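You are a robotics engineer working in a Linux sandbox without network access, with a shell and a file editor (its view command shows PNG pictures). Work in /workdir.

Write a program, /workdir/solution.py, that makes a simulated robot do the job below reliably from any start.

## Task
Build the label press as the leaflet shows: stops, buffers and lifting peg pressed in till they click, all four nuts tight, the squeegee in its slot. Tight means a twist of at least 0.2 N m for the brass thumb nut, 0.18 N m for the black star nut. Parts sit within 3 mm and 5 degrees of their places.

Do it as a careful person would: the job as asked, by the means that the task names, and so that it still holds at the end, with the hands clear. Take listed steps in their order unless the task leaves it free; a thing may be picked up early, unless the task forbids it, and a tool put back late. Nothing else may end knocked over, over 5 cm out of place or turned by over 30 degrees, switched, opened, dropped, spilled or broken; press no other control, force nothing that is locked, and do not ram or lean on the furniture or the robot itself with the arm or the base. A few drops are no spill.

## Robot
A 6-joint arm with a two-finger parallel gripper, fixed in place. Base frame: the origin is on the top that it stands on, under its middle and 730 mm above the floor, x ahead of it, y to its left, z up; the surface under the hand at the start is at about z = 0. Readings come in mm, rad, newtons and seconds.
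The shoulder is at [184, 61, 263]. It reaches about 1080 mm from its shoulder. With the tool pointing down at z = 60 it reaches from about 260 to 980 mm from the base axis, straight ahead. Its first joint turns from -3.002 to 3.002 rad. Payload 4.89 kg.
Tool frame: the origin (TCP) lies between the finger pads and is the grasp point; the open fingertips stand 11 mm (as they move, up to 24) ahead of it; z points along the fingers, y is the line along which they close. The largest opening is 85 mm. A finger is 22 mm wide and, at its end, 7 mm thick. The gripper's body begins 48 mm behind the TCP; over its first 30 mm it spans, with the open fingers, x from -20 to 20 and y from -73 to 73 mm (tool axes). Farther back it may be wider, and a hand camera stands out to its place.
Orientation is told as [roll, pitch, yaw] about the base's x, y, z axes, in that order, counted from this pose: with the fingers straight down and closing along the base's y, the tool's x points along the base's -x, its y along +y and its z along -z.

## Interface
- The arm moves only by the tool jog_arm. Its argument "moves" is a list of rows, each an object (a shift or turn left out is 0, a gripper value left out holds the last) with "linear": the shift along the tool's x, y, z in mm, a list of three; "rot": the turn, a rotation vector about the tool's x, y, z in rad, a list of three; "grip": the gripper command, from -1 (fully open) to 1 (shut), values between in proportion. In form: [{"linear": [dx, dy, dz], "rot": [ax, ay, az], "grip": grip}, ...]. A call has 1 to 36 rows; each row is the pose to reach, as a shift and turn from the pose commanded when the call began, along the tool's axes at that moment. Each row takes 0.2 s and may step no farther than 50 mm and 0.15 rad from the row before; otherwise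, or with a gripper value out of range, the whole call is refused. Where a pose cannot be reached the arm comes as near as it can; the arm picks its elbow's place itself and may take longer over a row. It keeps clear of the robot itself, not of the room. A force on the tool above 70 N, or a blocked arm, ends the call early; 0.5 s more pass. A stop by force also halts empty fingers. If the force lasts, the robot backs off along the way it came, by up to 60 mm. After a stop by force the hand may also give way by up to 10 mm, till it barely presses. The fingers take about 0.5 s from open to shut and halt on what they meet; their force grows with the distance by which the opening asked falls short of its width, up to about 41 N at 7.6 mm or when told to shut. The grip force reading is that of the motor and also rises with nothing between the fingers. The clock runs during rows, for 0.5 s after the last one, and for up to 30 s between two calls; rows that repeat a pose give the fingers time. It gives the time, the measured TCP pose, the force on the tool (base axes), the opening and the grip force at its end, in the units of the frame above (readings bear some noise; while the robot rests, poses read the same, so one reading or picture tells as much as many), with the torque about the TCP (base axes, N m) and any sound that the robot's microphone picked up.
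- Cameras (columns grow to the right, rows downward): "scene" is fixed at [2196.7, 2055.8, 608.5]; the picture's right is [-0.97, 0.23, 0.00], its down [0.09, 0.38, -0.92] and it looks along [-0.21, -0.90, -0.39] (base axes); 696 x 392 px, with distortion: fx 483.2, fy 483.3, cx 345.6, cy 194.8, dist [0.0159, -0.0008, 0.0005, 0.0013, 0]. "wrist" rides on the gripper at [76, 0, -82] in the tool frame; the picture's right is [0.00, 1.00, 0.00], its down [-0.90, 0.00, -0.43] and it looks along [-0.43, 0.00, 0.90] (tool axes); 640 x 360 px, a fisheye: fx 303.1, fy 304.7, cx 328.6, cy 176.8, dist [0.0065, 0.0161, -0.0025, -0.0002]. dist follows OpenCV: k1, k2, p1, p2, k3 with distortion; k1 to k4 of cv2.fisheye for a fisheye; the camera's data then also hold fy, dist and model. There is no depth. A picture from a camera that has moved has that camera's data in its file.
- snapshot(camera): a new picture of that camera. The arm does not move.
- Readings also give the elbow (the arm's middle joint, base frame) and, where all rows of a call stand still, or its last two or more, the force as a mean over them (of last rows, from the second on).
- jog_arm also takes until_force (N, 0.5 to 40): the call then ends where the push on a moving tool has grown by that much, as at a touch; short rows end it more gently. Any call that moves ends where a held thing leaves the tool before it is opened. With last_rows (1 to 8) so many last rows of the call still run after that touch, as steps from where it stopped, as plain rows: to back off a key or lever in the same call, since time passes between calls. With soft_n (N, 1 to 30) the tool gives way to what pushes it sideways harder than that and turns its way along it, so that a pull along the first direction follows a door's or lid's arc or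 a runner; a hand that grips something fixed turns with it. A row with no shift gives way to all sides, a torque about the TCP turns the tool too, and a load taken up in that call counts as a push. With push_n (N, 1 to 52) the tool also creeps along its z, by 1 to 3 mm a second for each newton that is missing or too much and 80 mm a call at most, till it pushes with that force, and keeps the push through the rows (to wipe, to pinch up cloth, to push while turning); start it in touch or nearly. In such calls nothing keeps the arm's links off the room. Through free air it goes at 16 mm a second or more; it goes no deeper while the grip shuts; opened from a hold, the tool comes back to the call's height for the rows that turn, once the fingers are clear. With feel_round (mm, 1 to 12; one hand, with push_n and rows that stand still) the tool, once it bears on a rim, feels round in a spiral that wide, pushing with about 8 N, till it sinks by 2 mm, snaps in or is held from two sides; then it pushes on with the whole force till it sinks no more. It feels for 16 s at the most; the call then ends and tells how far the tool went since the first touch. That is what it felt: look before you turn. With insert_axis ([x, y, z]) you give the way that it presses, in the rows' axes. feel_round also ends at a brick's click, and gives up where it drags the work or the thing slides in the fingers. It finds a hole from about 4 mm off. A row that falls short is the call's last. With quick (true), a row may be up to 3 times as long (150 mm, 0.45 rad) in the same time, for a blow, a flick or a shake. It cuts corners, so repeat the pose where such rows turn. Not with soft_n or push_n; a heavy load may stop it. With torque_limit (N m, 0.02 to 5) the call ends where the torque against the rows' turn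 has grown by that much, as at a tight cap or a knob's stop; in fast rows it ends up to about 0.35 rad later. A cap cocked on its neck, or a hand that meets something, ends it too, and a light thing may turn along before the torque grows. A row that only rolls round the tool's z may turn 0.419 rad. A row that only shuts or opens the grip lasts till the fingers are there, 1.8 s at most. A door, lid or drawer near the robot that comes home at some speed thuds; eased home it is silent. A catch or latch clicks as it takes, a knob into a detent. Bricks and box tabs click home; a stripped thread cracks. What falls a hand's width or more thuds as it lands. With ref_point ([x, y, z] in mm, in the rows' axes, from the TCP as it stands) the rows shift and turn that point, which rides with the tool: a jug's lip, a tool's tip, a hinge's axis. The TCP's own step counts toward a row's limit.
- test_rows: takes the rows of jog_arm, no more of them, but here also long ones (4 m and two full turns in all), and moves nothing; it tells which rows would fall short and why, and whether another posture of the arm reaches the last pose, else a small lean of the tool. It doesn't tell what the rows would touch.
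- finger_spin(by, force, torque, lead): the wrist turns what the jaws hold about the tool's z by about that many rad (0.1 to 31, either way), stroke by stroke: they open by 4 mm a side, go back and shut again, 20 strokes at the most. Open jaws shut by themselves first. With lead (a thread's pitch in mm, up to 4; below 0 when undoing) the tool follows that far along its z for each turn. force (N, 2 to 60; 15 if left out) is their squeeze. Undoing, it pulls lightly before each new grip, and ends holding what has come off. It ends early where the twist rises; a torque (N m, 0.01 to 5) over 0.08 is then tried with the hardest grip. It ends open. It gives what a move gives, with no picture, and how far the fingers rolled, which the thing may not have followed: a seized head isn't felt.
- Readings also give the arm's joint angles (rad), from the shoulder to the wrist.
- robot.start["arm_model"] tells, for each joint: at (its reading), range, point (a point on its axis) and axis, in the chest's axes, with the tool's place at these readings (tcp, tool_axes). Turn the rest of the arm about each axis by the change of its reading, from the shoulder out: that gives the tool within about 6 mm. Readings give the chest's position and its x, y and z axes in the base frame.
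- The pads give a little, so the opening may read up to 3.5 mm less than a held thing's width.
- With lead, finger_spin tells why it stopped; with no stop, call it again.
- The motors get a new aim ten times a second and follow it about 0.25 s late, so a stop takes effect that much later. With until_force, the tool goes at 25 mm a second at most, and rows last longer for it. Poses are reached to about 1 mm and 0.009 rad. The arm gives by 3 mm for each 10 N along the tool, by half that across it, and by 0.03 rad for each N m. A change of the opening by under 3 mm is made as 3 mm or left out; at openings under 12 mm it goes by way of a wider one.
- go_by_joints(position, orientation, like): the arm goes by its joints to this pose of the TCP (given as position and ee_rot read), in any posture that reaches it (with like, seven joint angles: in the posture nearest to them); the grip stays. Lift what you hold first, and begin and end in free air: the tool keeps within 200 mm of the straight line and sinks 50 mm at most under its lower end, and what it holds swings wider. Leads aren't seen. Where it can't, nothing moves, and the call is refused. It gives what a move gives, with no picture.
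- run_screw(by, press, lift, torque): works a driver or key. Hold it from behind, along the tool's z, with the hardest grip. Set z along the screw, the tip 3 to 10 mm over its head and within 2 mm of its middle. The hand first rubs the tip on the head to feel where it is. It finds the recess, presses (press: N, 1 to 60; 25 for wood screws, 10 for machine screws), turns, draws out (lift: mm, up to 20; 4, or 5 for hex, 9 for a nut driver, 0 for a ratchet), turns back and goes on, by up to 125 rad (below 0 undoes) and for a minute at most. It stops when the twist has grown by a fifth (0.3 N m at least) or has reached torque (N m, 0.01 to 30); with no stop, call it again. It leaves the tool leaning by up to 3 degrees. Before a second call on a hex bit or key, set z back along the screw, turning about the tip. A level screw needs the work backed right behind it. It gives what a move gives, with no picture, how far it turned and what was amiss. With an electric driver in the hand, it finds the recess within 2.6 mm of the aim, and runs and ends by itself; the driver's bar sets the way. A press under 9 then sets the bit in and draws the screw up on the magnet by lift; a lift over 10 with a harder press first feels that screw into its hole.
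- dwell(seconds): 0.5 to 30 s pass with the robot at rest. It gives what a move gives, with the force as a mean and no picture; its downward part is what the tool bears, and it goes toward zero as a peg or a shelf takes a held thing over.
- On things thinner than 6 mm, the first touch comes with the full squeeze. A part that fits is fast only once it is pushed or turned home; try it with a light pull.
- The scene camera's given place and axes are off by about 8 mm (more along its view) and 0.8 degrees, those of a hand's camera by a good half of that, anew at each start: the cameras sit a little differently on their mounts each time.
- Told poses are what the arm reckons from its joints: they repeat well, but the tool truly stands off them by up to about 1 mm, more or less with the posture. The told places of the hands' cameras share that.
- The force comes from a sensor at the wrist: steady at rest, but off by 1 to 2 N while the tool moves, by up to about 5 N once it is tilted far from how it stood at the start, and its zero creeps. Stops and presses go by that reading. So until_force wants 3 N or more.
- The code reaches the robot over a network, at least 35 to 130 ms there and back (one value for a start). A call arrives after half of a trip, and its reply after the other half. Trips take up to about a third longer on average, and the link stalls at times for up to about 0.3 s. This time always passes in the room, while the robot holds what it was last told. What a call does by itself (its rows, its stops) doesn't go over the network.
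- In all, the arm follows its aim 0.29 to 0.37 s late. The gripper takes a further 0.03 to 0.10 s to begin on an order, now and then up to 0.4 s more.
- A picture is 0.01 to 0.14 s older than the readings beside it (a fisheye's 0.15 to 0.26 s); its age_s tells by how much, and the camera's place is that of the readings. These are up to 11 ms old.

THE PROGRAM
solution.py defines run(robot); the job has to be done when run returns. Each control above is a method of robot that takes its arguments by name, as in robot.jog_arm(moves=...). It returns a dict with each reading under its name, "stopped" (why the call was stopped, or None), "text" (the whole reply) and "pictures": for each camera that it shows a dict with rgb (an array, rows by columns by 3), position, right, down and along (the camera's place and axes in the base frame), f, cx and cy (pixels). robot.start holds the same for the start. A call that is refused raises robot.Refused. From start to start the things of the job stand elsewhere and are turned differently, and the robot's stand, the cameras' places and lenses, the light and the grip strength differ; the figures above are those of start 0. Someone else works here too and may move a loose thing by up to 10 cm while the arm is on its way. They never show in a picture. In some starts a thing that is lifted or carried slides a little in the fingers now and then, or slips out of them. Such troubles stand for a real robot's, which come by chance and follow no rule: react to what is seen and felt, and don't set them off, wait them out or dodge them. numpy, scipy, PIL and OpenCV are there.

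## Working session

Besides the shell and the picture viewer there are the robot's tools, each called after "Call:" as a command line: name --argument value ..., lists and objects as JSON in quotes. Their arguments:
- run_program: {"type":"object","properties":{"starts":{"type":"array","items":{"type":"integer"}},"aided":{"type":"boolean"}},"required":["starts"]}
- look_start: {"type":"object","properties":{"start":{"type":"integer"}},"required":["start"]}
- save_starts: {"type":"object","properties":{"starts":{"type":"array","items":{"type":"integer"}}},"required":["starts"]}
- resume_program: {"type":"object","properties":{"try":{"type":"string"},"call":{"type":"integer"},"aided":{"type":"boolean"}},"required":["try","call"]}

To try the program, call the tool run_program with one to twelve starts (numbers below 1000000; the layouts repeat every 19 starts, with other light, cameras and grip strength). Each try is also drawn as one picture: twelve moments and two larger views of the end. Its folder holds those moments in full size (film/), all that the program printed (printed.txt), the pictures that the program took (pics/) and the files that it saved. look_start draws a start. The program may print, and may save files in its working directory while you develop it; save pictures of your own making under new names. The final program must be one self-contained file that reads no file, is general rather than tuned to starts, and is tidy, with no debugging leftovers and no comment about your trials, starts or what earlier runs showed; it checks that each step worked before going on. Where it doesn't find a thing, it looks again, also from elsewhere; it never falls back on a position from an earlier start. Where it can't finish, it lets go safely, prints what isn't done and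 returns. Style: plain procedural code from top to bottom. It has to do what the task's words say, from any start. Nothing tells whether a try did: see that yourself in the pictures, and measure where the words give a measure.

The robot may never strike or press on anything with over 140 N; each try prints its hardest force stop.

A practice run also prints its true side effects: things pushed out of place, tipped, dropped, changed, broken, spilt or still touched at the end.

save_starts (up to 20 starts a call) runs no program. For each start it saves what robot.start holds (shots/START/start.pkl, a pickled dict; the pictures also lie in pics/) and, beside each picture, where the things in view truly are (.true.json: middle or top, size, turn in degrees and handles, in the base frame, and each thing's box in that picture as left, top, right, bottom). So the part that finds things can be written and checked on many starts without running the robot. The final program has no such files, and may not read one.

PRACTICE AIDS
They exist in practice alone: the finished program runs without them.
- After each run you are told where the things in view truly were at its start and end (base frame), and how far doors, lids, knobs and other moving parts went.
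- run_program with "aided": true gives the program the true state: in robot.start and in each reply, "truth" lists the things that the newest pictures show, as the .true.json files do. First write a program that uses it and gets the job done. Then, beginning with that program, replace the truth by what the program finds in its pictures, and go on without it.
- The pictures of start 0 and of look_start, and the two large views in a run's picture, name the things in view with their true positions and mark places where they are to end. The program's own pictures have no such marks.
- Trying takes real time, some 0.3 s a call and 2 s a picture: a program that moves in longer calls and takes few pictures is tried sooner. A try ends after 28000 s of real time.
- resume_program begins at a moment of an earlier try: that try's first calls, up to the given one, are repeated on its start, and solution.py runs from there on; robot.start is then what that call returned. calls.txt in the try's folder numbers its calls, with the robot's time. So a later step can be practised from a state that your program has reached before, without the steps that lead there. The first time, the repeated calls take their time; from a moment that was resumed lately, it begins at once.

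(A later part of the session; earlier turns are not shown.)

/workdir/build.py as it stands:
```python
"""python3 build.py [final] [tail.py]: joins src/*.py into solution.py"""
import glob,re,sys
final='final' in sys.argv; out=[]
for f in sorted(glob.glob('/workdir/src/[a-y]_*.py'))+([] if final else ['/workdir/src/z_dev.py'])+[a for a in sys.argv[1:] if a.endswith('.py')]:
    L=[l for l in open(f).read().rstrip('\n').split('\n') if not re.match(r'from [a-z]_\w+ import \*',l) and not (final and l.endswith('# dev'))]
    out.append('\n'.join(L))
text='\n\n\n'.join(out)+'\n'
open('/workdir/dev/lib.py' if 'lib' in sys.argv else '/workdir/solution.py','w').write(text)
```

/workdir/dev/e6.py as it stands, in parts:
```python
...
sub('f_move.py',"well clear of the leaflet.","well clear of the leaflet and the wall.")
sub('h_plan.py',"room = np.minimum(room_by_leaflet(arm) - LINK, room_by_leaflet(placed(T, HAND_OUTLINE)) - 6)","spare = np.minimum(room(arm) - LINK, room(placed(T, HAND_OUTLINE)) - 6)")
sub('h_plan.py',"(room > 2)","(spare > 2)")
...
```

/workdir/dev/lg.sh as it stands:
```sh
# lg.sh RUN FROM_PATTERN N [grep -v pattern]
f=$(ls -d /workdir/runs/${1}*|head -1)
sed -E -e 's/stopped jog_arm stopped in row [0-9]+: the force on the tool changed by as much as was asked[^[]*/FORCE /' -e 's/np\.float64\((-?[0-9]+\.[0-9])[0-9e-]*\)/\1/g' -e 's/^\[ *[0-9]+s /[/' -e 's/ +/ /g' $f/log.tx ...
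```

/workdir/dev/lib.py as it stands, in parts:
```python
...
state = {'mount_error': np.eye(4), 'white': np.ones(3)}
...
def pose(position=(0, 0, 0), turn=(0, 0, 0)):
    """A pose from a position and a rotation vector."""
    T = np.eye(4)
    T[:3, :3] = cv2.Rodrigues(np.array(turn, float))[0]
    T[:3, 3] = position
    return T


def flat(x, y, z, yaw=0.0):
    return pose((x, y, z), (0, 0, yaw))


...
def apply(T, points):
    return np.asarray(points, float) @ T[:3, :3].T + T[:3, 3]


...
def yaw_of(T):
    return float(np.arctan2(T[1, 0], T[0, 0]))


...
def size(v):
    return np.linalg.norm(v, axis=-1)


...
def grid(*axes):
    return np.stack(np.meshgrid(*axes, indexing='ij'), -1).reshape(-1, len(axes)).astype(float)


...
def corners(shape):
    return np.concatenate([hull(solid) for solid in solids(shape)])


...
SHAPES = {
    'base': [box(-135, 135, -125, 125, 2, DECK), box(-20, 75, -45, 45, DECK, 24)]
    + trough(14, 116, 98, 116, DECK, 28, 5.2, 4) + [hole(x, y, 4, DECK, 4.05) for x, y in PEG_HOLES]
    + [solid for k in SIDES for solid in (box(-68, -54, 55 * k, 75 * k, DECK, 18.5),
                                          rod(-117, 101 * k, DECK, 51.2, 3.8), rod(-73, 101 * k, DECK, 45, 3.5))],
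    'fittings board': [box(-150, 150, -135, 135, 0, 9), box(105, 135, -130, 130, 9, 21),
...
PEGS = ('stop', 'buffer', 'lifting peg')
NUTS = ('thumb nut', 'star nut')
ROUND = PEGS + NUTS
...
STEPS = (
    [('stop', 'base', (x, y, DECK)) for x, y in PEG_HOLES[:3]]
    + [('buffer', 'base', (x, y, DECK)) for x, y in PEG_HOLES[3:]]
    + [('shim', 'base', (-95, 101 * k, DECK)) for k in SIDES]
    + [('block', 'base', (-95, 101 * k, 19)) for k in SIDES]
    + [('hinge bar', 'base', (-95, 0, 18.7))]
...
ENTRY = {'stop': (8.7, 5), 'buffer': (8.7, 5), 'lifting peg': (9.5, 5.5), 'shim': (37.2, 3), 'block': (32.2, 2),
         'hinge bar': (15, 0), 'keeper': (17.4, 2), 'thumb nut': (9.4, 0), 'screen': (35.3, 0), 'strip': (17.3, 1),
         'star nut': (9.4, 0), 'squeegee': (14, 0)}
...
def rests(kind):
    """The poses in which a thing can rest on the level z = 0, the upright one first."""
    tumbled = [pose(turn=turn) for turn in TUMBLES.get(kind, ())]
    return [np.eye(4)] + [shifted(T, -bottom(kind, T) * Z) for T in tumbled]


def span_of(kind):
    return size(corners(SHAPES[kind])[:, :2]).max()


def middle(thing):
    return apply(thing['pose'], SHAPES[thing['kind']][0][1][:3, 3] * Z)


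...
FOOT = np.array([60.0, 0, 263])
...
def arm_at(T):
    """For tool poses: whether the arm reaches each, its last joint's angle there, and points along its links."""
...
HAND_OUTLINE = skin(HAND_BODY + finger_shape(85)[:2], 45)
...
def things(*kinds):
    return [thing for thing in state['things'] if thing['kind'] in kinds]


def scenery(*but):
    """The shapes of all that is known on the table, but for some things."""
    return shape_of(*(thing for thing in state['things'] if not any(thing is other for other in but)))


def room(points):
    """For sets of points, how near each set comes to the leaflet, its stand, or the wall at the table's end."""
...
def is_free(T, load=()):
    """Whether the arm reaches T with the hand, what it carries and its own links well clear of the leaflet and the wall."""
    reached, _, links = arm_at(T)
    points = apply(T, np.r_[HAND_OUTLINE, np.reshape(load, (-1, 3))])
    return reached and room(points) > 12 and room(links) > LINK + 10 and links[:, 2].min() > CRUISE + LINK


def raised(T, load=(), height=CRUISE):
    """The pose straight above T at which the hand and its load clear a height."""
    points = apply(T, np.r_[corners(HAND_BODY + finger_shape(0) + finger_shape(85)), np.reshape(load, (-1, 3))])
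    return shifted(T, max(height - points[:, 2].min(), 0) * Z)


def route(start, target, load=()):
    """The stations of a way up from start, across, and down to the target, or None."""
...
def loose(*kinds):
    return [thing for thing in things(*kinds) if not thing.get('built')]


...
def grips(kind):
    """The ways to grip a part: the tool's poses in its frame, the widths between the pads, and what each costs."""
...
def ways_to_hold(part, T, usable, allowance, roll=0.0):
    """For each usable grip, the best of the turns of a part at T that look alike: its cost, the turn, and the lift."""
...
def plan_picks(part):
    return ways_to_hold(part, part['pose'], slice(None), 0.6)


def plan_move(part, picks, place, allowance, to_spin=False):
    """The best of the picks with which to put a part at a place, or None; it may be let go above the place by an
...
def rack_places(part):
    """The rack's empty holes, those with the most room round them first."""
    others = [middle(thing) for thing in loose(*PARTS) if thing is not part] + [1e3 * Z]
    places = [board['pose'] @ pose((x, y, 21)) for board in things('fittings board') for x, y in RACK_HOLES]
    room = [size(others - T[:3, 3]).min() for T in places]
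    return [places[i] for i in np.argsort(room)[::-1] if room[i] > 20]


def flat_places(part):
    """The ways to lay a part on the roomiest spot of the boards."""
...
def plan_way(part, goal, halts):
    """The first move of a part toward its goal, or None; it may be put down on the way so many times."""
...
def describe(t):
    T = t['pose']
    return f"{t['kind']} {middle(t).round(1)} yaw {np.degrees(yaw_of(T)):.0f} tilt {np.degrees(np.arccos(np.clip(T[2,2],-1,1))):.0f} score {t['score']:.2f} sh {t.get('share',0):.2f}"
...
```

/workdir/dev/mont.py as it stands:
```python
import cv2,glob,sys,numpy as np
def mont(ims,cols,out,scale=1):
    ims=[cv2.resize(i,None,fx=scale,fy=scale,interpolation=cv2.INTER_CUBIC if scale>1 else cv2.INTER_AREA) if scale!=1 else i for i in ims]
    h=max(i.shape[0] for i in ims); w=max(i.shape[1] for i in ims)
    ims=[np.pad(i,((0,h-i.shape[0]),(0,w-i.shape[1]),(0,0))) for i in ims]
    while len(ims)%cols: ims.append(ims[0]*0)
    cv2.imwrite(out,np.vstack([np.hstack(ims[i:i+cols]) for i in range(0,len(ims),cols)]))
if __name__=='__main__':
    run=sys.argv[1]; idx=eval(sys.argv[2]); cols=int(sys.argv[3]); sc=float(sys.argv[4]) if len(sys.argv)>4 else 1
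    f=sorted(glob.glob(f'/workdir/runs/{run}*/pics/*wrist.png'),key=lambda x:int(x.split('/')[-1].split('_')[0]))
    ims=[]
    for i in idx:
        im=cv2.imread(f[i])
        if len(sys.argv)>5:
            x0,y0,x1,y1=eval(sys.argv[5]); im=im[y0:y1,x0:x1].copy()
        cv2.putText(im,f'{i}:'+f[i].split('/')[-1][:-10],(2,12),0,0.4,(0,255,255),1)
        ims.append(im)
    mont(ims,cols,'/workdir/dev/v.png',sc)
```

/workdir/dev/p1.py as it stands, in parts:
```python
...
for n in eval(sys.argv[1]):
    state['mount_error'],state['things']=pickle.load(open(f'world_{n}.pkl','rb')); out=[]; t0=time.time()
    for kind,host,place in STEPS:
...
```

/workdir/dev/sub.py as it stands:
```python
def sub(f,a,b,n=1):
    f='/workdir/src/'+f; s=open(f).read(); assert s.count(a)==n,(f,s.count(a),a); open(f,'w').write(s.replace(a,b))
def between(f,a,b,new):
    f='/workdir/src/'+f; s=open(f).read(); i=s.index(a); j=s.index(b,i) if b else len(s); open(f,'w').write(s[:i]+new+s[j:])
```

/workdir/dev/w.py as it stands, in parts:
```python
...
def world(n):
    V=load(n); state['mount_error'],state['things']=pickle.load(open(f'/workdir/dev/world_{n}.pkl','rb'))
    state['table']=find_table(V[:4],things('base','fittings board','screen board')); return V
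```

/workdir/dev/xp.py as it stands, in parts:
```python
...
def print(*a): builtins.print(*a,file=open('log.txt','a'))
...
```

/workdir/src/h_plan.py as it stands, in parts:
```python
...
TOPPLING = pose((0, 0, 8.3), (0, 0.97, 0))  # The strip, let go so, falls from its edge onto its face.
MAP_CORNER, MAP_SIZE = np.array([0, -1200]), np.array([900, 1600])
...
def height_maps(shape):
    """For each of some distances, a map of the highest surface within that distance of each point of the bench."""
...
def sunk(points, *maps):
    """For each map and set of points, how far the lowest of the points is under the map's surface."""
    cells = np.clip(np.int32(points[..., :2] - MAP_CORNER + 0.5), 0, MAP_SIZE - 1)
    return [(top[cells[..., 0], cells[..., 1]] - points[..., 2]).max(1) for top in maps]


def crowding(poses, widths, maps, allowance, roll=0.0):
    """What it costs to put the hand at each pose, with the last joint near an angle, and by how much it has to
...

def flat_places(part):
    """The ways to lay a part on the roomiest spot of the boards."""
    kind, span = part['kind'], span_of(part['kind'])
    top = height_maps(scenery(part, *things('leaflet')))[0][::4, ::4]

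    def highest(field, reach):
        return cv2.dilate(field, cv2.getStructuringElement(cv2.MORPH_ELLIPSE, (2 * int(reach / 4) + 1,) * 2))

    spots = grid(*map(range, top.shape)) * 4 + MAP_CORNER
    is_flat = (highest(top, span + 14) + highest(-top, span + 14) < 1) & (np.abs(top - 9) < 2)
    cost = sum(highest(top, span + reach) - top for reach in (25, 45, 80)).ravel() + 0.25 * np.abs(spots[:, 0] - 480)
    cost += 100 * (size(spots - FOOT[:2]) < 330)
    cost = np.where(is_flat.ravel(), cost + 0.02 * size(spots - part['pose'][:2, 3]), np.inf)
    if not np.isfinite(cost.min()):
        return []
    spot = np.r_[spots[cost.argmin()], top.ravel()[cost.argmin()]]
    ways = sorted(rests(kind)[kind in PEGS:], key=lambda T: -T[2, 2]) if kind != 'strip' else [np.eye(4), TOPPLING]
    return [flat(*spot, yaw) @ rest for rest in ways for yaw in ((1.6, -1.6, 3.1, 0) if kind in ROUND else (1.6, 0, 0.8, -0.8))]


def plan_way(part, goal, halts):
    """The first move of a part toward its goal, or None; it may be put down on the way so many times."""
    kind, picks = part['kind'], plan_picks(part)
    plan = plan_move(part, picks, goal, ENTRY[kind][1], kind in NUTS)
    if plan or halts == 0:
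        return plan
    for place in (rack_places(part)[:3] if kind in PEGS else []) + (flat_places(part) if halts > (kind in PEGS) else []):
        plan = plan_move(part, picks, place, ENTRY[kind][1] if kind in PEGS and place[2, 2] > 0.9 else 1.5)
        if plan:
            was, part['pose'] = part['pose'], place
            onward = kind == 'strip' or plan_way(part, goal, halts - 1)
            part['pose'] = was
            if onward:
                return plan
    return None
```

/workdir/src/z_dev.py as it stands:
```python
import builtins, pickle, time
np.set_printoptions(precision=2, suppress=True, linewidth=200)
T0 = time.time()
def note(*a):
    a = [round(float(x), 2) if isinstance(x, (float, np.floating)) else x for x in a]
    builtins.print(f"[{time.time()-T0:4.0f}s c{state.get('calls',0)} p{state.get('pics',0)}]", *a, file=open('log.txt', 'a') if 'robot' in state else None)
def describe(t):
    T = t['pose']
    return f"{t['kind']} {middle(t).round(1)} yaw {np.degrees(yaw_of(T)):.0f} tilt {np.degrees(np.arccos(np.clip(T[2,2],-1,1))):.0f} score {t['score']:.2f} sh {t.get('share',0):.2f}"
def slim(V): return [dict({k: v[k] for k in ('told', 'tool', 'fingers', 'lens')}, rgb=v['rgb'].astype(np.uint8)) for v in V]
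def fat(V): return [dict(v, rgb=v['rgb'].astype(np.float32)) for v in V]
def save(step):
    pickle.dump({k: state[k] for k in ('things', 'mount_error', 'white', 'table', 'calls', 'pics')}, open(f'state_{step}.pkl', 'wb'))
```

```bash
cd /workdir/dev; sed -i "s/state\['mount_error'\],state\['things'\]=pickle.load(open(f'world_{n}.pkl','rb')); out/world(n); out/" p1.py; python3 ../build.py lib; (python3 p1.py "range(19,38,2)" nobuild > a.txt 2>&1 & python3 p1.py "range(20,38,2)" nobuild > b.txt 2>&1; wait); cat a.txt b.txt | sort -n
```

```text
19 stop P2.0 L16/15 R9.3 L30/60 up3.8 1.9, stop P2.5 R9.3 L30/60 up3.8 2.4, stop P0.6 9.3 L30/60 up3.8, buff FAIL picks=0, lift 6.9 L33/60 29s
20 stop P0.3 R9.1 L30/60 up3.8 2.4, stop 6.7 L30/60, buff P0.4 5.7 L30/60 up1.1 27s
21 stop P2.4 w7 9.2 L30/60 up3.8, stop P1.7 w20 10.0 L45/45 up3.8, stop P0.8 w20 9.7 L30/60 up3.8, buff 5.9 L30/60 up1.3, star FAIL picks=543 [74s] 90s
22 stop P0.9 L15/0 w20 9.5 L30/60 up4.9 19s
23 stop R8.3 L60/30 up4.1 2.6, stop P0.5 R9.1 L30/60 up3.8 2.6, stop P0.3 9.1 L30/60 up3.8, buff P0.4 5.7 L30/60 up1.1, stri FAIL picks=2 23s
24 stop P4.0 L15/21 up1.5 R9.1 L30/60 up3.8 2.4, stop P3.3 L30/30 9.1 L30/60 up3.8, buff 6.1 L30/60 up1.1, buff 6.5 L30/60 up2.4, stri FAIL picks=0 19s
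25 buff P3.2 L21/15 7.8 L30/60 up4.3, star P1.0 L15/15 0.5, no squeegee 21s
26 stop P4.5 up0.1 R9.4 L30/60 up3.8 2.4, stop 8.7 L60/30 up4.1, thum P1.0 L15/15 0.5, lift P0.5 5.8 L33/60 25s
27 stop P2.5 w7 R9.2 L30/60 up3.8 2.4, stop P0.6 R9.2 L30/60 up3.8 2.4, stop P0.4 w20 9.2 L30/60 up3.8, buff P1.4 6.1 L30/60 up1.1 29s
28 stop R11.0 L60/30 up4.1 2.4, stop P1.2 L15/15 9.5 L30/60 up4.9, buff 6.7 L30/60 up1.1 19s
29 stop P0.8 w20 R9.1 L30/60 up3.8 2.4, stop P1.0 L15/0 w20 R9.1 L30/60 up3.8 2.7, stop P1.0 w20 9.1 L30/60 up3.8, buff P2.5 w21 5.7 L30/60 up1.1 23s
30  19s
31 stop P0.5 R9.1 L30/60 up3.8 2.4, stop P1.0 w20 9.1 L30/60 up3.8, buff P0.4 5.8 L30/60 up1.1, buff P4.4 w21 5.8 L30/60 up1.1, stri FAIL picks=0 16s
32 stop P0.3 R9.2 L30/60 up3.8 2.4, stop P0.5 w20 9.2 L30/60 up3.8, buff 5.6 L33/60 21s
33 stop R9.8 L45/45 up3.8 1.9, stop R7.5 L33/60 up0.1 1.8, buff 6.6 L30/60 up1.1, stri FAIL picks=0, lift 9.2 L33/60 15s
34 lift 10.2 L38/60 up1.8 14s
35 stop P2.8 L15/15 R8.1 L60/30 up4.1 2.6, stop R8.1 L60/30 up3.1 2.6, stop 9.5 L60/30 up4.1, buff P2.1 5.8 L30/60 up1.1, thum P0.6 0.6 21s
36 stop FAIL picks=241, bloc 5.0 L30/30, stri P9.0 L30/44 up1.4 P10.4 L44/44 P10.4 L44/44 P10.4 L44/44 P10.4 L44/44 P10.4 L44/44 20s
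37 stop 10.6 L30/60 up4.9 13s
```

```bash
cd /workdir/dev; cat > q9.py <<'E'
from w import *
import lib
def upto(n,kind_at):
    world(n)
    for i,(kind,host,place) in enumerate(STEPS):
        goal=things('base')[0]['pose']@pose({'base':(0,0,0),'hinge bar':(-95,0,18.7),'screen':(20,0,26.7)}[host])@pose(place)
        part=max(loose(kind),key=lambda t:t['pose'][2,2]+t['score'])
        if i in kind_at: yield i,part,goal
        part['pose']=goal; part['built']=True
if __name__=='__main__':
  for n,st in ((21,(16,17)),(36,(0,1,2))):
    for i,part,goal in upto(n,st):
        kind=part['kind']; picks=plan_picks(part); G,W,C=grips(kind)
        hold=ways_to_hold(part,goal,slice(None),ENTRY[kind][1],0)
        tot=C+picks[0]+hold[0]
        if kind in NUTS: tot[(G[:, 2, 2] > -0.999) | (size(G[:, :2, 3]) > 0.1)] = np.inf
        print(n,i,describe(part),goal[:3,3],np.isfinite(picks[0]).sum(),np.isfinite(hold[0]).sum(),np.isfinite(tot).sum(),tot.min())
        for j in np.argsort(tot)[:min(np.isfinite(tot).sum(),3)]:
            pick=part['pose']@picks[1][j]@G[j]; pl=goal@hold[1][j]@G[j]; L=apply(inv(G[j]), corners(SHAPES[kind]))
            print('  ',is_free(raised(pick)),is_free(raised(pl,L),L),route(pick,pl,L) is not None, arm_at(raised(pl,L))[:2], room(arm_at(raised(pl,L))[2]),room(apply(raised(pl,L),HAND_OUTLINE)))
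        if not np.isfinite(tot.min()):
            for pl in (rack_places(part)[:3] if kind in PEGS else [])+flat_places(part)[:4]:
                p=plan_move(part,picks,pl,5 if pl[2,3]>20 and kind in PEGS else 1.5); was=part['pose']; part['pose']=pl
                print('  via',pl[:3,3],p and p['cost'],p and plan_way(part,goal,0) is not None); part['pose']=was
E
python3 q9.py nobuild
```

```text
21 16 star nut [343.  -37.1  20. ] yaw -0 tilt 0 score 0.83 sh 0.84 [ 532.07 -382.3    52.7 ] 543 1141 0 inf
  via [ 480. -796.    9.] 1.1294444096826093 False
  via [ 480. -796.    9.] 1.1301837467094982 False
  via [ 480. -796.    9.] 1.1304153561832913 False
  via [ 480. -796.    9.] 1.1297413764578073 False
21 17 star nut [520.2 -32.9  20. ] yaw 0 tilt 0 score 0.69 sh 0.76 [ 530.3  -472.28   52.7 ] 718 1145 16 0.5040026228389821
   True True True (np.True_, np.float64(-0.0033720078336703482)) 266.9074838023389 270.4427559391061
   True True True (np.True_, np.float64(-0.003372007833670237)) 266.90748380233896 270.4427559391061
   True True True (np.True_, np.float64(-0.003372023316130698)) 266.0106295711068 269.7328186018721
36 0 stop [ 506.8 -150.1   26.5] yaw -0 tilt 0 score 0.85 sh 0.89 [ 363.99 -413.12   14.  ] 410 328 253 2.386033905440576
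   True True True (np.True_, np.float64(-1.2786943058526345)) 125.30738869001283 108.30540356693697
   True True True (np.True_, np.float64(-1.278694305852634)) 125.3073886900128 108.30540356693695
   True True True (np.True_, np.float64(-1.2757653774494493)) 126.27764934500652 109.63899274254311
36 1 stop [ 504.7 -106.4   26.5] yaw 0 tilt 0 score 0.79 sh 0.91 [ 363.93 -363.12   14.  ] 410 314 239 2.379803589659889
   True True True (np.True_, np.float64(-1.2401884785199453)) 122.90067574061932 106.29411191789931
   True True True (np.True_, np.float64(-1.2401884785199448)) 122.90067574061926 106.29411191789931
   True True True (np.True_, np.float64(-1.2370289021531096)) 123.85967367631285 107.62770109350546
36 2 stop [470.8 -71.7  16. ] yaw 1 tilt 90 score 0.66 sh 0.72 [ 422.03 -441.04   14.  ] 241 519 0 inf
  via [ 507.25 -149.74   21.  ] None None
  via [ 509.38 -193.69   21.  ] None None
  via [ 505.12 -105.79   21.  ] None None
  via [ 472. -156.   16.] 3.0876758143603453 False
  via [ 472. -156.   16.] None None
  via [ 472. -156.   16.] 10.265400058966016 False
  via [ 472. -156.   16.] 0.7564195137416843 False
```

```bash
cd /workdir/dev; cat > q10.py <<'E'
from q9 import *
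for i,part,goal in upto(21,(16,)):
    G,W,C=grips('star nut'); ax=~((G[:, 2, 2] > -0.999) | (size(G[:, :2, 3]) > 0.1))
    print(ways_to_hold(part,goal,ax,0,0)[0][ax]); part['pose']=flat(480,-796,9,1.6); print(plan_picks(part)[0][ax])
    print([describe(t) for t in state['things'] if size(middle(t)[:2]-goal[:2,3])<90])
for i,part,goal in upto(36,(2,)):
    G,W,C=grips('stop')
    for pl in flat_places(part)[:4]:
      part['pose']=pl; picks=plan_picks(part)
      for tgt in [goal]+rack_places(part)[:3]:
        hold=ways_to_hold(part,tgt,slice(None),5,0); tot=C+picks[0]+hold[0]; print(yaw_of(pl).__round__(1),tgt[:3,3],np.isfinite(tot).sum(),tot.min())
        for j in np.argsort(tot)[:min(np.isfinite(tot).sum(),2)]:
            pick=part['pose']@picks[1][j]@G[j]; p2=tgt@hold[1][j]@G[j]; L=apply(inv(G[j]), corners(SHAPES['stop']))
            print('  ',is_free(raised(pick)),is_free(raised(p2,L),L),route(pick,p2,L) is not None, [(arm_at(T)[:2], room(arm_at(T)[2]).round(),room(apply(T,HAND_OUTLINE)).round(),arm_at(T)[2][:,2].min().round()) for T in (raised(pick),raised(p2,L))])
E
python3 q10.py nobuild | sed 's/np.float64//g;s/np.True_/T/g;s/np.False_/F/g'
```

```text
[0. 0. 0. 0. 0. 0. 0. 0. 0. 0. 0. 0. 0. 0. 0. 0.]
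[inf inf inf inf inf inf inf inf inf inf inf inf inf inf inf inf]
['base [ 467.2 -426.     8. ] yaw 179 tilt 0 score 0.58 sh 0.00', 'shim [ 564.2 -326.9   16.5] yaw 179 tilt 0 score 0.92 sh 0.93', 'stop [ 495.7 -401.6   19.5] yaw 179 tilt 0 score 0.69 sh 0.72', 'stop [ 494.7 -451.6   19.5] yaw 179 tilt 0 score 0.66 sh 0.71', 'thumb nut [ 586.2 -327.4   52.8] yaw 179 tilt 0 score 0.78 sh 0.90', 'block [ 564.2 -326.9   26.4] yaw 179 tilt 0 score 0.73 sh 0.90', 'keeper [ 564.2 -326.9   37.8] yaw 179 tilt 0 score 0.72 sh 0.91', 'strip [ 531.2 -427.3   48.7] yaw 179 tilt 0 score 0.74 sh 0.81', 'hinge bar [ 562.2 -427.9   28.6] yaw 179 tilt 0 score 0.46 sh 0.67']
1.6 [ 422.03 -441.04   14.  ] 0 inf
1.6 [ 507.25 -149.74   21.  ] 0 inf
1.6 [ 509.38 -193.69   21.  ] 0 inf
1.6 [ 505.12 -105.79   21.  ] 0 inf
-1.6 [ 422.03 -441.04   14.  ] 0 inf
-1.6 [ 507.25 -149.74   21.  ] 0 inf
-1.6 [ 509.38 -193.69   21.  ] 0 inf
-1.6 [ 505.12 -105.79   21.  ] 0 inf
3.1 [ 422.03 -441.04   14.  ] 0 inf
3.1 [ 507.25 -149.74   21.  ] 0 inf
3.1 [ 509.38 -193.69   21.  ] 0 inf
3.1 [ 505.12 -105.79   21.  ] 0 inf
0.0 [ 422.03 -441.04   14.  ] 0 inf
0.0 [ 507.25 -149.74   21.  ] 0 inf
0.0 [ 509.38 -193.69   21.  ] 0 inf
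0.0 [ 505.12 -105.79   21.  ] 0 inf
```

```bash
cd /workdir/dev; cat > q10.py <<'E'
from q9 import *
for i,part,goal in upto(21,(16,)):
    G,W,C=grips('star nut'); ax=~((G[:, 2, 2] > -0.999) | (size(G[:, :2, 3]) > 0.1))
    part['pose']=flat(480,-796,9,1.6)
    print([describe(t) for t in state['things'] if size(middle(t)[:2]-(480,-796))<200])
    T=part['pose']@G[ax][0]; print(T,arm_at(T)[:2])
    maps=height_maps(scenery(part,*things('leaflet')))
    print([m[480,1200-796] for m in maps.values()])
    for k in range(4):
        T=flat(480,-796,9,k*.8)@G[ax][0]; r,_,arm=arm_at(T); print(r,room(arm),sunk(arm[None],maps[35]), crowding(T[None],W[ax][:1],maps,.6))
    print(plan_picks(part)[0][ax], [np.isfinite(plan_picks(part)[0]).sum()])
E
python3 q10.py nobuild | sed 's/np.float64//g;s/np.True_/T/g;s/np.False_/F/g'
```

```text
['star nut [ 480. -796.   20.] yaw 92 tilt 0 score 0.83 sh 0.84', 'screen board [ 440.9 -729.4    4.5] yaw 1 tilt 0 score 0.47 sh 0.00', 'squeegee [ 387.5 -699.8   46.3] yaw 168 tilt 0 score 0.36 sh 0.64']
[[   0.03   -1.     -0.    480.  ]
 [  -1.     -0.03    0.   -796.  ]
 [  -0.      0.     -1.     44.47]
 [   0.      0.      0.      1.  ]] (F, (-2.834726470910223))
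[np.float32(9.000553), np.float32(9.000553), np.float32(9.000553), np.float32(9.000553), np.float32(9.000553), np.float32(9.000553)]
False 169.65583478354043 [array([-177.47])] (array([inf]), array([-0.]))
False 169.65583478354043 [array([-177.47])] (array([inf]), array([-0.]))
False 169.65583478354043 [array([-177.47])] (array([inf]), array([-0.]))
False 169.65583478354043 [array([-177.47])] (array([inf]), array([-0.]))
[inf inf inf inf inf inf inf inf inf inf inf inf inf inf inf inf] [np.int64(670)]
```

```bash
cd /workdir/dev; python3 - <<'E'
from sub import *
f='h_plan.py'
between(f,"def flat_places(part):","def plan_way",'''def flat_places(part):
    """The ways to lay a part on the roomiest spots of the boards."""
    kind, span = part['kind'], span_of(part['kind'])
    top = height_maps(scenery(part, *things('leaflet')))[0][::4, ::4]

    def highest(field, reach):
        return cv2.dilate(field, cv2.getStructuringElement(cv2.MORPH_ELLIPSE, (2 * int(reach / 4) + 1,) * 2))

    spots = np.c_[grid(*map(range, top.shape)) * 4 + MAP_CORNER, top.ravel()]
    is_flat = (highest(top, span + 14) + highest(-top, span + 14) < 1) & (np.abs(top - 9) < 2)
    cost = sum(highest(top, span + reach) - top for reach in (25, 45, 80)).ravel() + 0.25 * np.abs(spots[:, 0] - 480)
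    cost += 0.02 * size(spots - part['pose'][:3, 3]) + 3 * np.maximum(np.abs(size(spots[:, :2] - FOOT[:2]) - 560) - 230, 0)
    cost[~is_flat.ravel()] = np.inf
    ways = sorted(rests(kind)[kind in PEGS:], key=lambda T: -T[2, 2]) if kind != 'strip' else [np.eye(4), TOPPLING]
    for _ in range(3):
        if np.isfinite(cost.min()):
            spot = spots[cost.argmin()]
            cost[size(spots - spot) < 70] = np.inf
            yaws = (1.6, -1.6, 3.1, 0) if kind in ROUND else (1.6, 0, 0.8, -0.8)
            yield from (flat(*spot, yaw) @ rest for rest in ways for yaw in yaws)


''')
sub(f,"(flat_places(part) if halts > (kind in PEGS) else []):","[*flat_places(part)] * (halts > (kind in PEGS)):")
E
python3 ../build.py lib; (python3 p1.py "(21,19,25)" nobuild > a.txt 2>&1 & python3 p1.py "(36,24,35)" nobuild > b.txt 2>&1; wait); cat a.txt b.txt | sort -n
```

```text
19 stop P2.0 L16/15 R9.3 L30/60 up3.8 1.9, stop P2.5 R9.3 L30/60 up3.8 2.4, stop P0.6 9.3 L30/60 up3.8, buff FAIL picks=0, lift 6.9 L33/60 20s
21 stop P2.4 w7 9.2 L30/60 up3.8, stop P1.7 w20 10.0 L45/45 up3.8, stop P0.8 w20 9.7 L30/60 up3.8, buff 5.9 L30/60 up1.3, star P1.0 L15/15 0.5 28s
24 stop P0.4 R9.2 L30/60 up3.8 2.4, stop P1.0 9.2 L30/60 up3.8, buff 6.1 L30/60 up1.1, buff 6.5 L30/60 up2.4, stri FAIL picks=0 25s
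25 buff P3.2 L21/15 7.8 L30/60 up4.3, star P1.0 L15/15 0.5, no squeegee 22s
35 stop P2.8 L15/15 R8.1 L60/30 up4.1 2.6, stop R8.1 L60/30 up3.1 2.6, stop 9.5 L60/30 up4.1, buff P2.1 5.8 L30/60 up1.1, thum P0.6 0.6 25s
36 stop P0.4 11.8 L30/60 up4.9, bloc 5.0 L30/30, stri P9.0 L30/44 up1.4 P10.4 L44/44 P10.4 L44/44 P10.4 L44/44 P10.4 L44/44 P10.4 L44/44 29s
```

```bash
cd /workdir && python3 build.py && python3 -c "import solution"
```

```text
(no output)
```

Call:
run_program --starts '[38,49,55,43]'

```text
start 38: the program ran to its end; ended at 30 s after 17 calls; force stops 0; side effects: none; picture: runs/027_start38/film.png
truly, at the start (base frame, mm): press base middle [442.0, -339.0, 26.0], turned 90.0 degrees; blue shim middle [417.0, -129.0, 20.0], turned 90.0 degrees; white bearing block middle [320.0, -79.0, 16.0], turned 77.0 degrees; keeper plate middle [417.0, -9.0, 21.0], turned 90.0 degrees; blue shim middle [417.0, -69.0, 20.0], turned 90.0 degrees; white bearing block middle [330.0, 16.0, 16.0], turned -180.0 degrees; keeper plate middle [417.0, 51.0, 21.0], turned 90.0 degrees; hinge bar middle [522.0, -628.0, 31.0], turned 93.0 degrees; label screen middle [316.0, -693.0, 18.0], turned 129.0 degrees; orange clamp strip middle [632.0, -598.0, 4.0], turned 95.0 degrees; small squeegee middle [354.0, -532.0, 38.0], turned 93.0 degrees; red lay stop middle [334.0, 71.0, 16.0], turned 12.0 degrees; red lay stop middle [457.0, -167.0, 16.0], turned 20.0 degrees; red lay stop middle [531.0, -59.0, 16.0], turned -65.0 degrees; black buffer middle [562.0, -17.0, 23.0], turned 90.0 degrees; black buffer middle [537.0, -123.0, 18.0], turned 165.0 degrees
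truly, at the end (base frame, mm): press base middle [442.0, -339.0, 26.0], turned 90.0 degrees; blue shim middle [417.0, -129.0, 20.0], turned 90.0 degrees; white bearing block middle [320.0, -79.0, 16.0], turned 77.0 degrees; keeper plate middle [417.0, -9.0, 21.0], turned 90.0 degrees; blue shim middle [417.0, -69.0, 20.0], turned 90.0 degrees; white bearing block middle [330.0, 16.0, 16.0], turned -180.0 degrees; keeper plate middle [417.0, 51.0, 21.0], turned 90.0 degrees; hinge bar middle [522.0, -628.0, 31.0], turned 93.0 degrees; label screen middle [316.0, -693.0, 18.0], turned 129.0 degrees; orange clamp strip middle [632.0, -598.0, 4.0], turned 95.0 degrees; small squeegee middle [354.0, -532.0, 38.0], turned 93.0 degrees; red lay stop middle [334.0, 71.0, 16.0], turned 12.0 degrees; red lay stop middle [457.0, -167.0, 16.0], turned 20.0 degrees; red lay stop middle [531.0, -59.0, 16.0], turned -65.0 degrees; black buffer middle [562.0, -17.0, 23.0], turned 90.0 degrees; black buffer middle [537.0, -123.0, 18.0], turned 165.0 degrees
the hand was stopped on its way
Not done: stop, stop, stop, buffer, buffer, shim, shim, block, block, hinge bar, keeper, keeper, thumb nut, thumb nut, screen, strip, star nut, star nut, lifting peg, squeegee

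start 49: the program ran to its end; ended at 1889 s after 849 calls; force stops 1, the hardest at 70 N; side effects: none; picture: runs/027_start49/film.png
truly, at the start (base frame, mm): press base middle [442.0, -339.0, 26.0], turned 90.0 degrees; blue shim middle [417.0, -129.0, 20.0], turned 90.0 degrees; white bearing block middle [338.0, -83.0, 16.0], turned -139.0 degrees; keeper plate middle [417.0, -9.0, 21.0], turned 90.0 degrees; blue shim middle [417.0, -69.0, 20.0], turned 90.0 degrees; white bearing block middle [333.0, 61.0, 16.0], turned 0.0 degrees; keeper plate middle [417.0, 51.0, 21.0], turned 90.0 degrees; hinge bar middle [525.0, -646.0, 31.0], turned 86.0 degrees; label screen middle [359.0, -731.0, 18.0], turned -88.0 degrees; orange clamp strip middle [623.0, -624.0, 16.0], turned -80.0 degrees; small squeegee middle [335.0, -557.0, 38.0], turned 102.0 degrees; red lay stop middle [562.0, -61.0, 22.0], turned 90.0 degrees; black buffer middle [562.0, -17.0, 23.0], turned 90.0 degrees; black buffer middle [562.0, 27.0, 23.0], turned 90.0 degrees; brass thumb nut middle [504.0, -114.0, 17.0], turned 125.0 degrees; brass thumb nut middle [500.0, -69.0, 17.0], turned 90.0 degrees
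truly, at the end (base frame, mm): press base middle [441.0, -338.0, 26.0], turned 89.0 degrees; blue shim middle [345.0, -438.0, 17.0], turned 89.0 degrees; white bearing block middle [345.0, -438.0, 26.0], turned -91.0 degrees; keeper plate middle [348.0, -235.0, 38.0], turned 89.0 degrees; blue shim middle [347.0, -236.0, 17.0], turned 89.0 degrees; white bearing block middle [347.0, -236.0, 26.0], turned -91.0 degrees; keeper plate middle [346.0, -437.0, 38.0], turned 89.0 degrees; hinge bar middle [364.0, -335.0, 41.0], turned 89.0 degrees; label screen middle [461.0, -336.0, 36.0], turned 89.0 degrees; orange clamp strip middle [376.0, -335.0, 49.0], turned -91.0 degrees; small squeegee middle [508.0, -231.0, 43.0], turned 90.0 degrees; brass thumb nut middle [323.0, -438.0, 50.0], turned 75.0 degrees; brass thumb nut middle [325.0, -236.0, 50.0], turned 59.0 degrees; black star nut middle [377.0, -380.0, 61.0], turned 52.0 degrees; black star nut middle [378.0, -290.0, 61.0], turned -43.0 degrees; yellow lifting peg middle [545.0, -337.0, 52.0], turned 13.0 degrees
block: the block is not where it was
lifting peg: the lifting peg did not click
lifting peg: the lifting peg did not click
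lifting peg: the lifting peg did not click
lifting peg: the lifting peg did not click
lifting peg: the lifting peg is not where it was put
squeegee: the squeegee does not go in
squeegee: the squeegee does not go in
The press is built.

start 55: the program ran to its end; ended at 1649 s after 659 calls; force stops 1, the hardest at 70 N; side effects: none; picture: runs/027_start55/film.png
truly, at the start (base frame, mm): press base middle [392.0, -389.0, 26.0], turned 90.0 degrees; blue shim middle [363.0, -181.0, 20.0], turned 93.0 degrees; white bearing block middle [275.0, -215.0, 16.0], turned 114.0 degrees; keeper plate middle [358.0, -62.0, 21.0], turned 93.0 degrees; blue shim middle [361.0, -122.0, 20.0], turned 93.0 degrees; white bearing block middle [269.0, -40.0, 16.0], turned -177.0 degrees; keeper plate middle [355.0, -2.0, 21.0], turned 93.0 degrees; hinge bar middle [475.0, -689.0, 31.0], turned 90.0 degrees; label screen middle [307.0, -813.0, 18.0], turned -24.0 degrees; orange clamp strip middle [574.0, -587.0, 10.0], turned -91.0 degrees; small squeegee middle [374.0, -630.0, 38.0], turned -135.0 degrees; red lay stop middle [507.0, -151.0, 22.0], turned -14.0 degrees; red lay stop middle [475.0, -72.0, 16.0], turned -91.0 degrees; red lay stop middle [505.0, -107.0, 22.0], turned 93.0 degrees; black buffer middle [503.0, -63.0, 23.0], turned 93.0 degrees; black buffer middle [501.0, -19.0, 23.0], turned 93.0 degrees
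truly, at the end (base frame, mm): press base middle [392.0, -387.0, 26.0], turned 89.0 degrees; blue shim middle [295.0, -486.0, 17.0], turned 89.0 degrees; white bearing block middle [298.0, -285.0, 26.0], turned 89.0 degrees; keeper plate middle [298.0, -285.0, 38.0], turned 89.0 degrees; blue shim middle [299.0, -285.0, 17.0], turned 89.0 degrees; white bearing block middle [296.0, -487.0, 26.0], turned 89.0 degrees; keeper plate middle [296.0, -487.0, 38.0], turned 89.0 degrees; hinge bar middle [314.0, -384.0, 41.0], turned 89.0 degrees; label screen middle [412.0, -385.0, 36.0], turned 89.0 degrees; orange clamp strip middle [327.0, -384.0, 49.0], turned -91.0 degrees; small squeegee middle [460.0, -281.0, 43.0], turned -91.0 degrees; brass thumb nut middle [273.0, -486.0, 50.0], turned 64.0 degrees; brass thumb nut middle [276.0, -284.0, 50.0], turned 49.0 degrees; black star nut middle [328.0, -339.0, 61.0], turned 55.0 degrees; black star nut middle [327.0, -429.0, 61.0], turned 61.0 degrees; yellow lifting peg middle [496.0, -387.0, 52.0], turned 44.0 degrees
truly, parts that move: white proof box back wall turns from 90 (shut) to 0 (open) degrees: -0 at the start, -0 to -0 on the way, -0 at the end; white proof box left lid wing turns from 90 (shut) to 0 (open) degrees: 0 at the start, 0 to 0 on the way, 0 at the end; white proof box front wall turns from 90 (shut) to 0 (open) degrees: -0 at the start, -0 to -0 on the way, -0 at the end; white proof box lid flap turns from 90 (shut) to 0 (open) degrees: 0 at the start, 0 to 0 on the way, 0 at the end; white proof box lid turns from 90 (shut) to 0 (open) degrees: 0 at the start, 0 to 0 on the way, 0 at the end; white proof box right lid wing turns from 90 (shut) to 0 (open) degrees: 0 at the start, 0 to 0 on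 the way, 0 at the end; white proof box left side turns from 90 (shut) to 0 (open) degrees: 0 at the start, 0 to 0 on the way, 0 at the end
strip: the strip is not where it was put
strip: there is no free way
strip: there is no free way
strip: there is no free way
squeegee: the squeegee is not where it was put
The press is built.

start 43: the program ran to its end; ended at 1893 s after 764 calls; force stops 0; side effects: none; picture: runs/027_start43/film.png
truly, at the start (base frame, mm): press base middle [442.0, -439.0, 26.0], turned 90.0 degrees; blue shim middle [417.0, -229.0, 19.0], turned 90.0 degrees; white bearing block middle [323.0, -238.0, 16.0], turned -68.0 degrees; keeper plate middle [417.0, -109.0, 21.0], turned 90.0 degrees; blue shim middle [417.0, -169.0, 19.0], turned 90.0 degrees; white bearing block middle [314.0, -56.0, 16.0], turned 0.0 degrees; keeper plate middle [417.0, -49.0, 21.0], turned 90.0 degrees; hinge bar middle [531.0, -750.0, 31.0], turned -98.0 degrees; label screen middle [313.0, -847.0, 18.0], turned 154.0 degrees; orange clamp strip middle [614.0, -739.0, 9.0], turned -91.0 degrees; small squeegee middle [358.0, -671.0, 38.0], turned 89.0 degrees; red lay stop middle [532.0, -233.0, 16.0], turned -168.0 degrees; red lay stop middle [478.0, -267.0, 16.0], turned 110.0 degrees; black buffer middle [354.0, -89.0, 18.0], turned 0.0 degrees; black buffer middle [334.0, -160.0, 18.0], turned 0.0 degrees; brass thumb nut middle [500.0, -229.0, 17.0], turned 90.0 degrees
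truly, at the end (base frame, mm): press base middle [442.0, -438.0, 26.0], turned 90.0 degrees; blue shim middle [346.0, -538.0, 16.0], turned 89.0 degrees; white bearing block middle [348.0, -336.0, 26.0], turned -90.0 degrees; keeper plate middle [348.0, -337.0, 37.0], turned 90.0 degrees; white bearing block middle [346.0, -538.0, 26.0], turned -90.0 degrees; keeper plate middle [345.0, -538.0, 37.0], turned 89.0 degrees; hinge bar middle [365.0, -437.0, 41.0], turned 90.0 degrees; label screen middle [462.0, -438.0, 36.0], turned 90.0 degrees; orange clamp strip middle [378.0, -438.0, 49.0], turned -91.0 degrees; small squeegee middle [508.0, -331.0, 43.0], turned 89.0 degrees; brass thumb nut middle [324.0, -538.0, 49.0], turned 51.0 degrees; brass thumb nut middle [326.0, -336.0, 49.0], turned 67.0 degrees; black star nut middle [378.0, -392.0, 61.0], turned -107.0 degrees; black star nut middle [378.0, -482.0, 61.0], turned -89.0 degrees; yellow lifting peg middle [546.0, -439.0, 52.0], turned 49.0 degrees; fittings board middle [442.0, -139.0, 10.0], turned 90.0 degrees
truly, parts that move: white proof box left lid wing turns from 90 (shut) to 0 (open) degrees: 0 at the start, 0 to 0 on the way, 0 at the end; white proof box lid flap turns from 90 (shut) to 0 (open) degrees: 0 at the start, 0 to 0 on the way, 0 at the end; white proof box lid turns from 90 (shut) to 0 (open) degrees: 0 at the start, 0 to 0 on the way, 0 at the end
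strip: the fingers did not get the strip
squeegee: the squeegee does not go in
squeegee: the squeegee does not go in
The press is built.
```

```bash
cd /workdir; cat runs/027_start38/log.txt | cut -c1-420; tail -4 runs/027_start38/calls.txt; echo; bash dev/lg.sh 027_start49 "STEP 18" 100 | cut -c1-170
```

```text
[  31s c16 p7]    stopped jog_arm stopped in row 7: the arm was blocked (forearm on something outside); the commanded pose is now the measured one [271.2, -88.9, 301.6] [-0.4, 0.3, 0.0]
[  32s c17 p7] END 0
14 25.8 s jog_arm
15 25.8 s snapshot
16 28.5 s jog_arm
17 29.8 s jog_arm

[c449 p92] STEP 18 ('lifting peg', 'screen', (84, 0, 18))
[c449 p92] plan lifting peg [562.2 71.2 39.1] yaw 0 tilt 0 score 0.72 sh 0.75 ('goal', 0.4, 22.0, -0.0)
[c453 p93] measure lifting peg [-0.06 -0.44 -0.01] [ 0.9 -1.55 -0. ] 0.66 0.68 0.92
[c455 p93] pick short 0.39 [-0.5, 0.7, 0.9]
[c456 p93] gap 21.1 22.0 [-0.4, 0.4, 3.2]
[c460 p94] refit base [ 0.54 1.21 -1.61] [-0.65 0.56 -5.61] 0.56
[c460 p94] measure screen [0.08 0.49 0.02] [-0.17 0.03 5.83] 0.69 0.73 0.89
[c460 p94] measure lifting peg [-0.27 -0.18 0. ] [ 0.09 0.39 -0. ] 0.35 0.38 0.83
[c462 p94] fit_in 0 (0, 0) left 9.44 depth -0.0 [-0.4, 0.0, 2.1] [0.01, -0.15, 0.03]
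[c464 p95] refit base [0.35 0.19 0.22] [-0.08 0.64 -1.45] 0.63
[c464 p95] measure screen [0.01 0.17 0.01] [-0.22 -0.03 1.32] 0.7 0.74 0.89
[c464 p95] measure lifting peg [-0.49 0.64 -0.01] [-1.35 -0.9 -0. ] 0.39 0.42 0.84
[c466 p95] fit_in 1 (0, 0) left 8.87 depth -0.0 [-0.3, 0.6, 3.0] [-0.03, -0.05, 0.03]
[c469 p95] fit_in 2 [1. 0.] left 7.87 depth -0.0 [-1.1, -0.2, -0.4] [-0.03, -0.08, 0.02]
[c472 p95] fit_in 3 [0.5 0.87] left 6.87 depth -0.0 [-0.4, 0.1, 0.4] [-0.08, -0.04, 0.02]
[c475 p96] refit base [-0.39 0.58 -0.46] [ 0.75 -0.16 -3.57] 0.49
[c475 p96] measure lifting peg [0.67 0.47 2.8 ] [-10.06 13.09 -0.01] 0.26 0.33 0.6
[c486 p96] pressed False [-6.4, 5.6, 52.0] 97.7
[c487 p96] MISHAP the lifting peg did not click
[c492 p98] refit base [-0.28 -2.04 1.35] [-0.96 -1.82 10.56] 0.62
[c496 p100] measure lifting peg [ 0.76 -0.67 1.27] [ 9.1 30.14 -0.51] 0.62 0.66 0.89
[c507 p100] pressed False [-8.2, 6.0, 54.5] 97.5
[c508 p100] MISHAP the lifting peg did not click
[c513 p102] refit base [ 0.09 -0.28 0.29] [ 0.98 -0.13 -0.48] 0.64
[c517 p104] measure lifting peg [-0.17 0.47 -0.04] [14.03 4.81 -0.69] 0.71 0.75 0.91
[c528 p104] pressed False [-7.2, 6.7, 54.3] 97.5
[c529 p104] MISHAP the lifting peg did not click
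[c534 p106] refit base [ 0.11 0.16 -0.15] [-0. 0.98 0.46] 0.65
[c538 p108] measure lifting peg [ 0.11 -0.49 0.18] [ 5.44 3.45 -0.24] 0.73 0.77 0.9
[c549 p108] pressed False [-7.6, 5.9, 53.8] 97.5
[c550 p108] MISHAP the lifting peg did not click
[c555 p110] refit base [-0.22 0.11 -0.2 ] [-0.44 -0.32 -0.12] 0.63
[c559 p112] measure lifting peg [-0.08 0.22 0.69] [13.18 18.49 -0.33] 0.65 0.67 0.93
[c559 p112] plan lifting peg [ 547.9 -339. 66.3] yaw 138 tilt 4 score 0.72 sh 0.75 ('goal', 0.4, 22.0, -0.0)
[c562 p113] measure lifting peg [-0.06 -0.17 -0. ] [ 3.17 -0.38 -3.84] 0.56 0.59 0.89
[c564 p113] pick short -0.17 [-0.3, 0.2, 0.7]
[c565 p113] gap 21.6 22.0 [-0.6, -0.2, 1.0]
[c569 p114] refit base [-0.02 0.32 0.56] [ 0.22 0.05 -3.16] 0.61
[c569 p114] measure screen [-0.05 0.04 -0.01] [ 0.29 -0.28 -4.34] 0.34 0.51 0.45
[c569 p114] measure lifting peg [-0.29 0.17 -0.01] [-1.36 -0.16 -0. ] 0.39 0.42 0.85
[c571 p114] fit_in 0 (0, 0) left 8.23 depth -0.0 [-0.8, -0.6, 2.0] [0.08, -0.15, 0.02]
[c573 p115] refit base [ 0.11 0.09 -0.11] [ 0.36 -0.06 0.71] 0.62
[c573 p115] measure screen [ 0.01 1.08 -0.02] [ 0.47 -0.09 -1.13] 0.5 0.53 0.86
[c573 p115] measure lifting peg [ 0.4 -0.25 0. ] [ 0.54 0.21 -0. ] 0.42 0.46 0.84
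[c575 p115] fit_in 1 (0, 0) left 6.25 depth -0.0 [-0.1, 0.6, 2.1] [-0.02, -0.11, 0.02]
[c578 p116] refit base [-0.04 -0.37 -0.32] [ 0.31 -0.74 1.37] 0.65
[c578 p116] measure lifting peg [ 0.01 -0.16 1.29] [ 4.2 -0.01 0.01] 0.0 0.1 0
[c578 p116] MISHAP the lifting peg is not where it was put
[c583 p118] refit base [ 0.01 1.19 -0.08] [-1.49 0.97 5.34] 0.62
[c587 p120] measure lifting peg [-0.28 -1.1 -0.02] [21.23 -4.55 0.12] 0.07 0.33 0.04
[c587 p120] search lifting peg [ 544.89 -338.83] 56.0 []
[c595 p124] search lifting peg [ 544.89 -338.83] 161.0 ['lifting peg [ 423.9 -380.8 40.1] yaw 144 tilt 80 score 0.65 sh 0.78']
[c595 p124] plan lifting peg [ 423.9 -380.8 40.1] yaw 144 tilt 80 score 0.65 sh 0.78 ('goal', 8.1, 22.0, -0.0)
[c598 p125] measure lifting peg [-0.37 0.48 -0.01] [1.02 1.4 0.61] 0.53 0.6 0.76
[c600 p125] pick short -0.19 [0.5, 1.0, 0.3]
[c601 p125] gap 20.8 22.0 [0.6, 0.9, 0.7]
[c605 p126] refit base [ 0.09 -0.68 0.41] [ 0.71 0.16 -1.9 ] 0.6
[c605 p126] measure screen [-0.1 1.34 -0.01] [-0.14 -0.2 -4.39] 0.83 0.89 0.87
[c605 p126] measure lifting peg [-0.02 -0.44 -0.55] [3.07 0.09 0.74] 0.45 0.51 0.76
[c607 p126] fit_in 0 (0, 0) left 8.82 depth -0.0 [-3.1, 1.4, 2.5] [-0.33, -0.28, -0.14]
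[c609 p127] refit base [ 0.25 0.01 -0.15] [ 0.18 -0.23 -0.9 ] 0.7
[c609 p127] measure screen [0.04 0.03 0. ] [ 0.07 -0.04 0.24] 0.84 0.89 0.89
[c609 p127] measure lifting peg [-0.05 -0.14 -0.15] [ 0.32 -0.58 0.27] 0.46 0.54 0.75
[c611 p127] fit_in 1 (0, 0) left 7.59 depth -0.0 [-4.1, 1.3, 2.7] [-0.26, -0.2, -0.12]
[c614 p127] fit_in 2 [1. 0.] left 8.69 depth -0.0 [-3.5, 0.9, 1.6] [-0.31, -0.32, -0.22]
[c617 p127] fit_in 3 [0.5 0.87] left 8.89 depth -0.0 [-3.9, 1.2, 1.3] [-0.28, -0.3, -0.24]
[c620 p127] fit_in 4 [-0.5 0.87] left 7.79 depth -0.0 [-3.3, 1.0, 2.5] [-0.26, -0.21, -0.16]
[c623 p127] fit_in 5 [-1. 0.] left 8.79 depth -0.0 [-2.4, 0.8, 1.1] [-0.2, -0.25, -0.21]
[c626 p127] fit_in 6 [-0.5 -0.87] left 6.19 depth -0.0 [-3.2, 1.6, 0.8] [-0.29, -0.27, -0.19]
[c629 p128] refit base [ 0.13 -0.12 -0.07] [-0.65 0.15 0.95] 0.72
[c629 p128] measure lifting peg [-0.19 0.19 1.07] [-3.76 -4.05 -0. ] 0.81 0.85 0.91
[c636 p128] pressed True [-2.4, 1.8, 15.1] 92.6
[c637 p128] STEP 19 ('squeegee', 'base', (65, 107, 14.0))
[c637 p128] plan squeegee [ 335.2 -556.4 46.3] yaw 12 tilt 0 score 0.47 sh 0.66 ('goal', 0.4, 14.4, -0.0)
[c640 p129] measure squeegee [-0.39 -0.23 -0.05] [-15.34 6.19 1.05] 0.48 0.61 0.61
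[c642 p129] pick short -0.23 [-0.8, 0.3, 0.5]
[c643 p129] gap 16.1 14.4 [-0.8, 0.5, 1.4]
[c647 p130] refit base [-0.1 0.29 -0.15] [ 2.16 0.31 -1.77] 0.76
[c647 p130] measure squeegee [-0.68 -0.39 -0. ] [ 6. -2.58 -14.29] 0.41 0.53 0.6
[c649 p130] fit_in 0 (0, 0) left 14.3 depth -0.0 [-0.3, 0.3, 0.9] [-0.06, -0.05, 0.03]
[c651 p131] refit base [ 0.2 -0.37 0.01] [-0.82 0.11 0.49] 0.79
[c651 p131] measure squeegee [0.9 0.09 0.01] [2.92 6.51 6.06] 0.51 0.61 0.71
[c653 p131] fit_in 1 (0, 0) left 14.69 depth -0.0 [-0.1, -0.4, 0.8] [0.06, -0.02, 0.03]
[c656 p131] fit_in 2 [1. 0.] left 14.49 depth -0.0 [-0.2, -0.2, 0.0] [-0.01, -0.06, 0.02]
[c659 p131] fit_in 3 [0.5 0.87] left 14.19 depth -0.0 [-0.2, 0.2, 1.3] [-0.05, 0.0, 0.03]
[c662 p131] fit_in 4 [-0.5 0.87] left 14.29 depth -0.0 [-0.5, -0.1, 1.1] [-0.01, -0.06, 0.01]
[c665 p131] fit_in 5 [-1. 0.] left 14.29 depth -0.0 [-0.3, 0.2, 1.1] [-0.05, -0.02, 0.02]
[c668 p131] fit_in 6 [-0.5 -0.87] left 14.19 depth -0.0 [-0.7, 0.2, 0.8] [-0.05, -0.12, 0.02]
[c671 p131] fit_in 7 [ 0.5 -0.87] left 14.29 depth -0.0 [-0.1, -0.4, 0.2] [-0.02, -0.09, 0.01]
[c674 p131] fit_in 8 [2. 0.] left 14.19 depth -0.0 [-0.6, 0.0, 1.3] [-0.06, -0.08, 0.01]
[c677 p131] fit_in 9 [1.62 1.18] left 14.29 depth -0.0 [-1.1, -0.3, 1.5] [0.07, -0.13, 0.04]
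[c680 p131] fit_in 10 [0.62 1.9 ] left 14.09 depth -0.0 [-0.1, -0.3, 0.5] [-0.02, -0.06, 0.0]
[c683 p131] fit_in 11 [-0.62 1.9 ] left 14.19 depth -0.0 [-0.2, 0.4, 0.5] [-0.07, -0.06, 0.02]
[c686 p131] fit_in 12 [-1.62 1.18] left 14.19 depth -0.0 [0.0, 0.0, 0.8] [-0.05, 0.0, 0.03]
[c689 p131] fit_in 13 [-2. 0.] left 14.09 depth -0.0 [0.1, -0.1, 0.8] [-0.05, -0.05, 0.0]
[c692 p131] fit_in 14 [-1.62 -1.18] left 14.19 depth -0.0 [0.1, 0.2, 1.0] [-0.06, 0.01, 0.0]
[c695 p131] fit_in 15 [-0.62 -1.9 ] left 13.89 depth -0.0 [0.5, 0.3, 0.5] [-0.03, 0.04, 0.01]
[c698 p131] fit_in 16 [ 0.62 -1.9 ] left 14.09 depth -0.0 [-0.4, 1.0, 1.5] [-0.13, -0.12, 0.03]
[c701 p131] fit_in 17 [ 1.62 -1.18] left 13.99 depth -0.0 [0.0, 0.5, 1.8] [-0.09, -0.02, 0.02]
[c702 p131] MISHAP the squeegee does not go in
```

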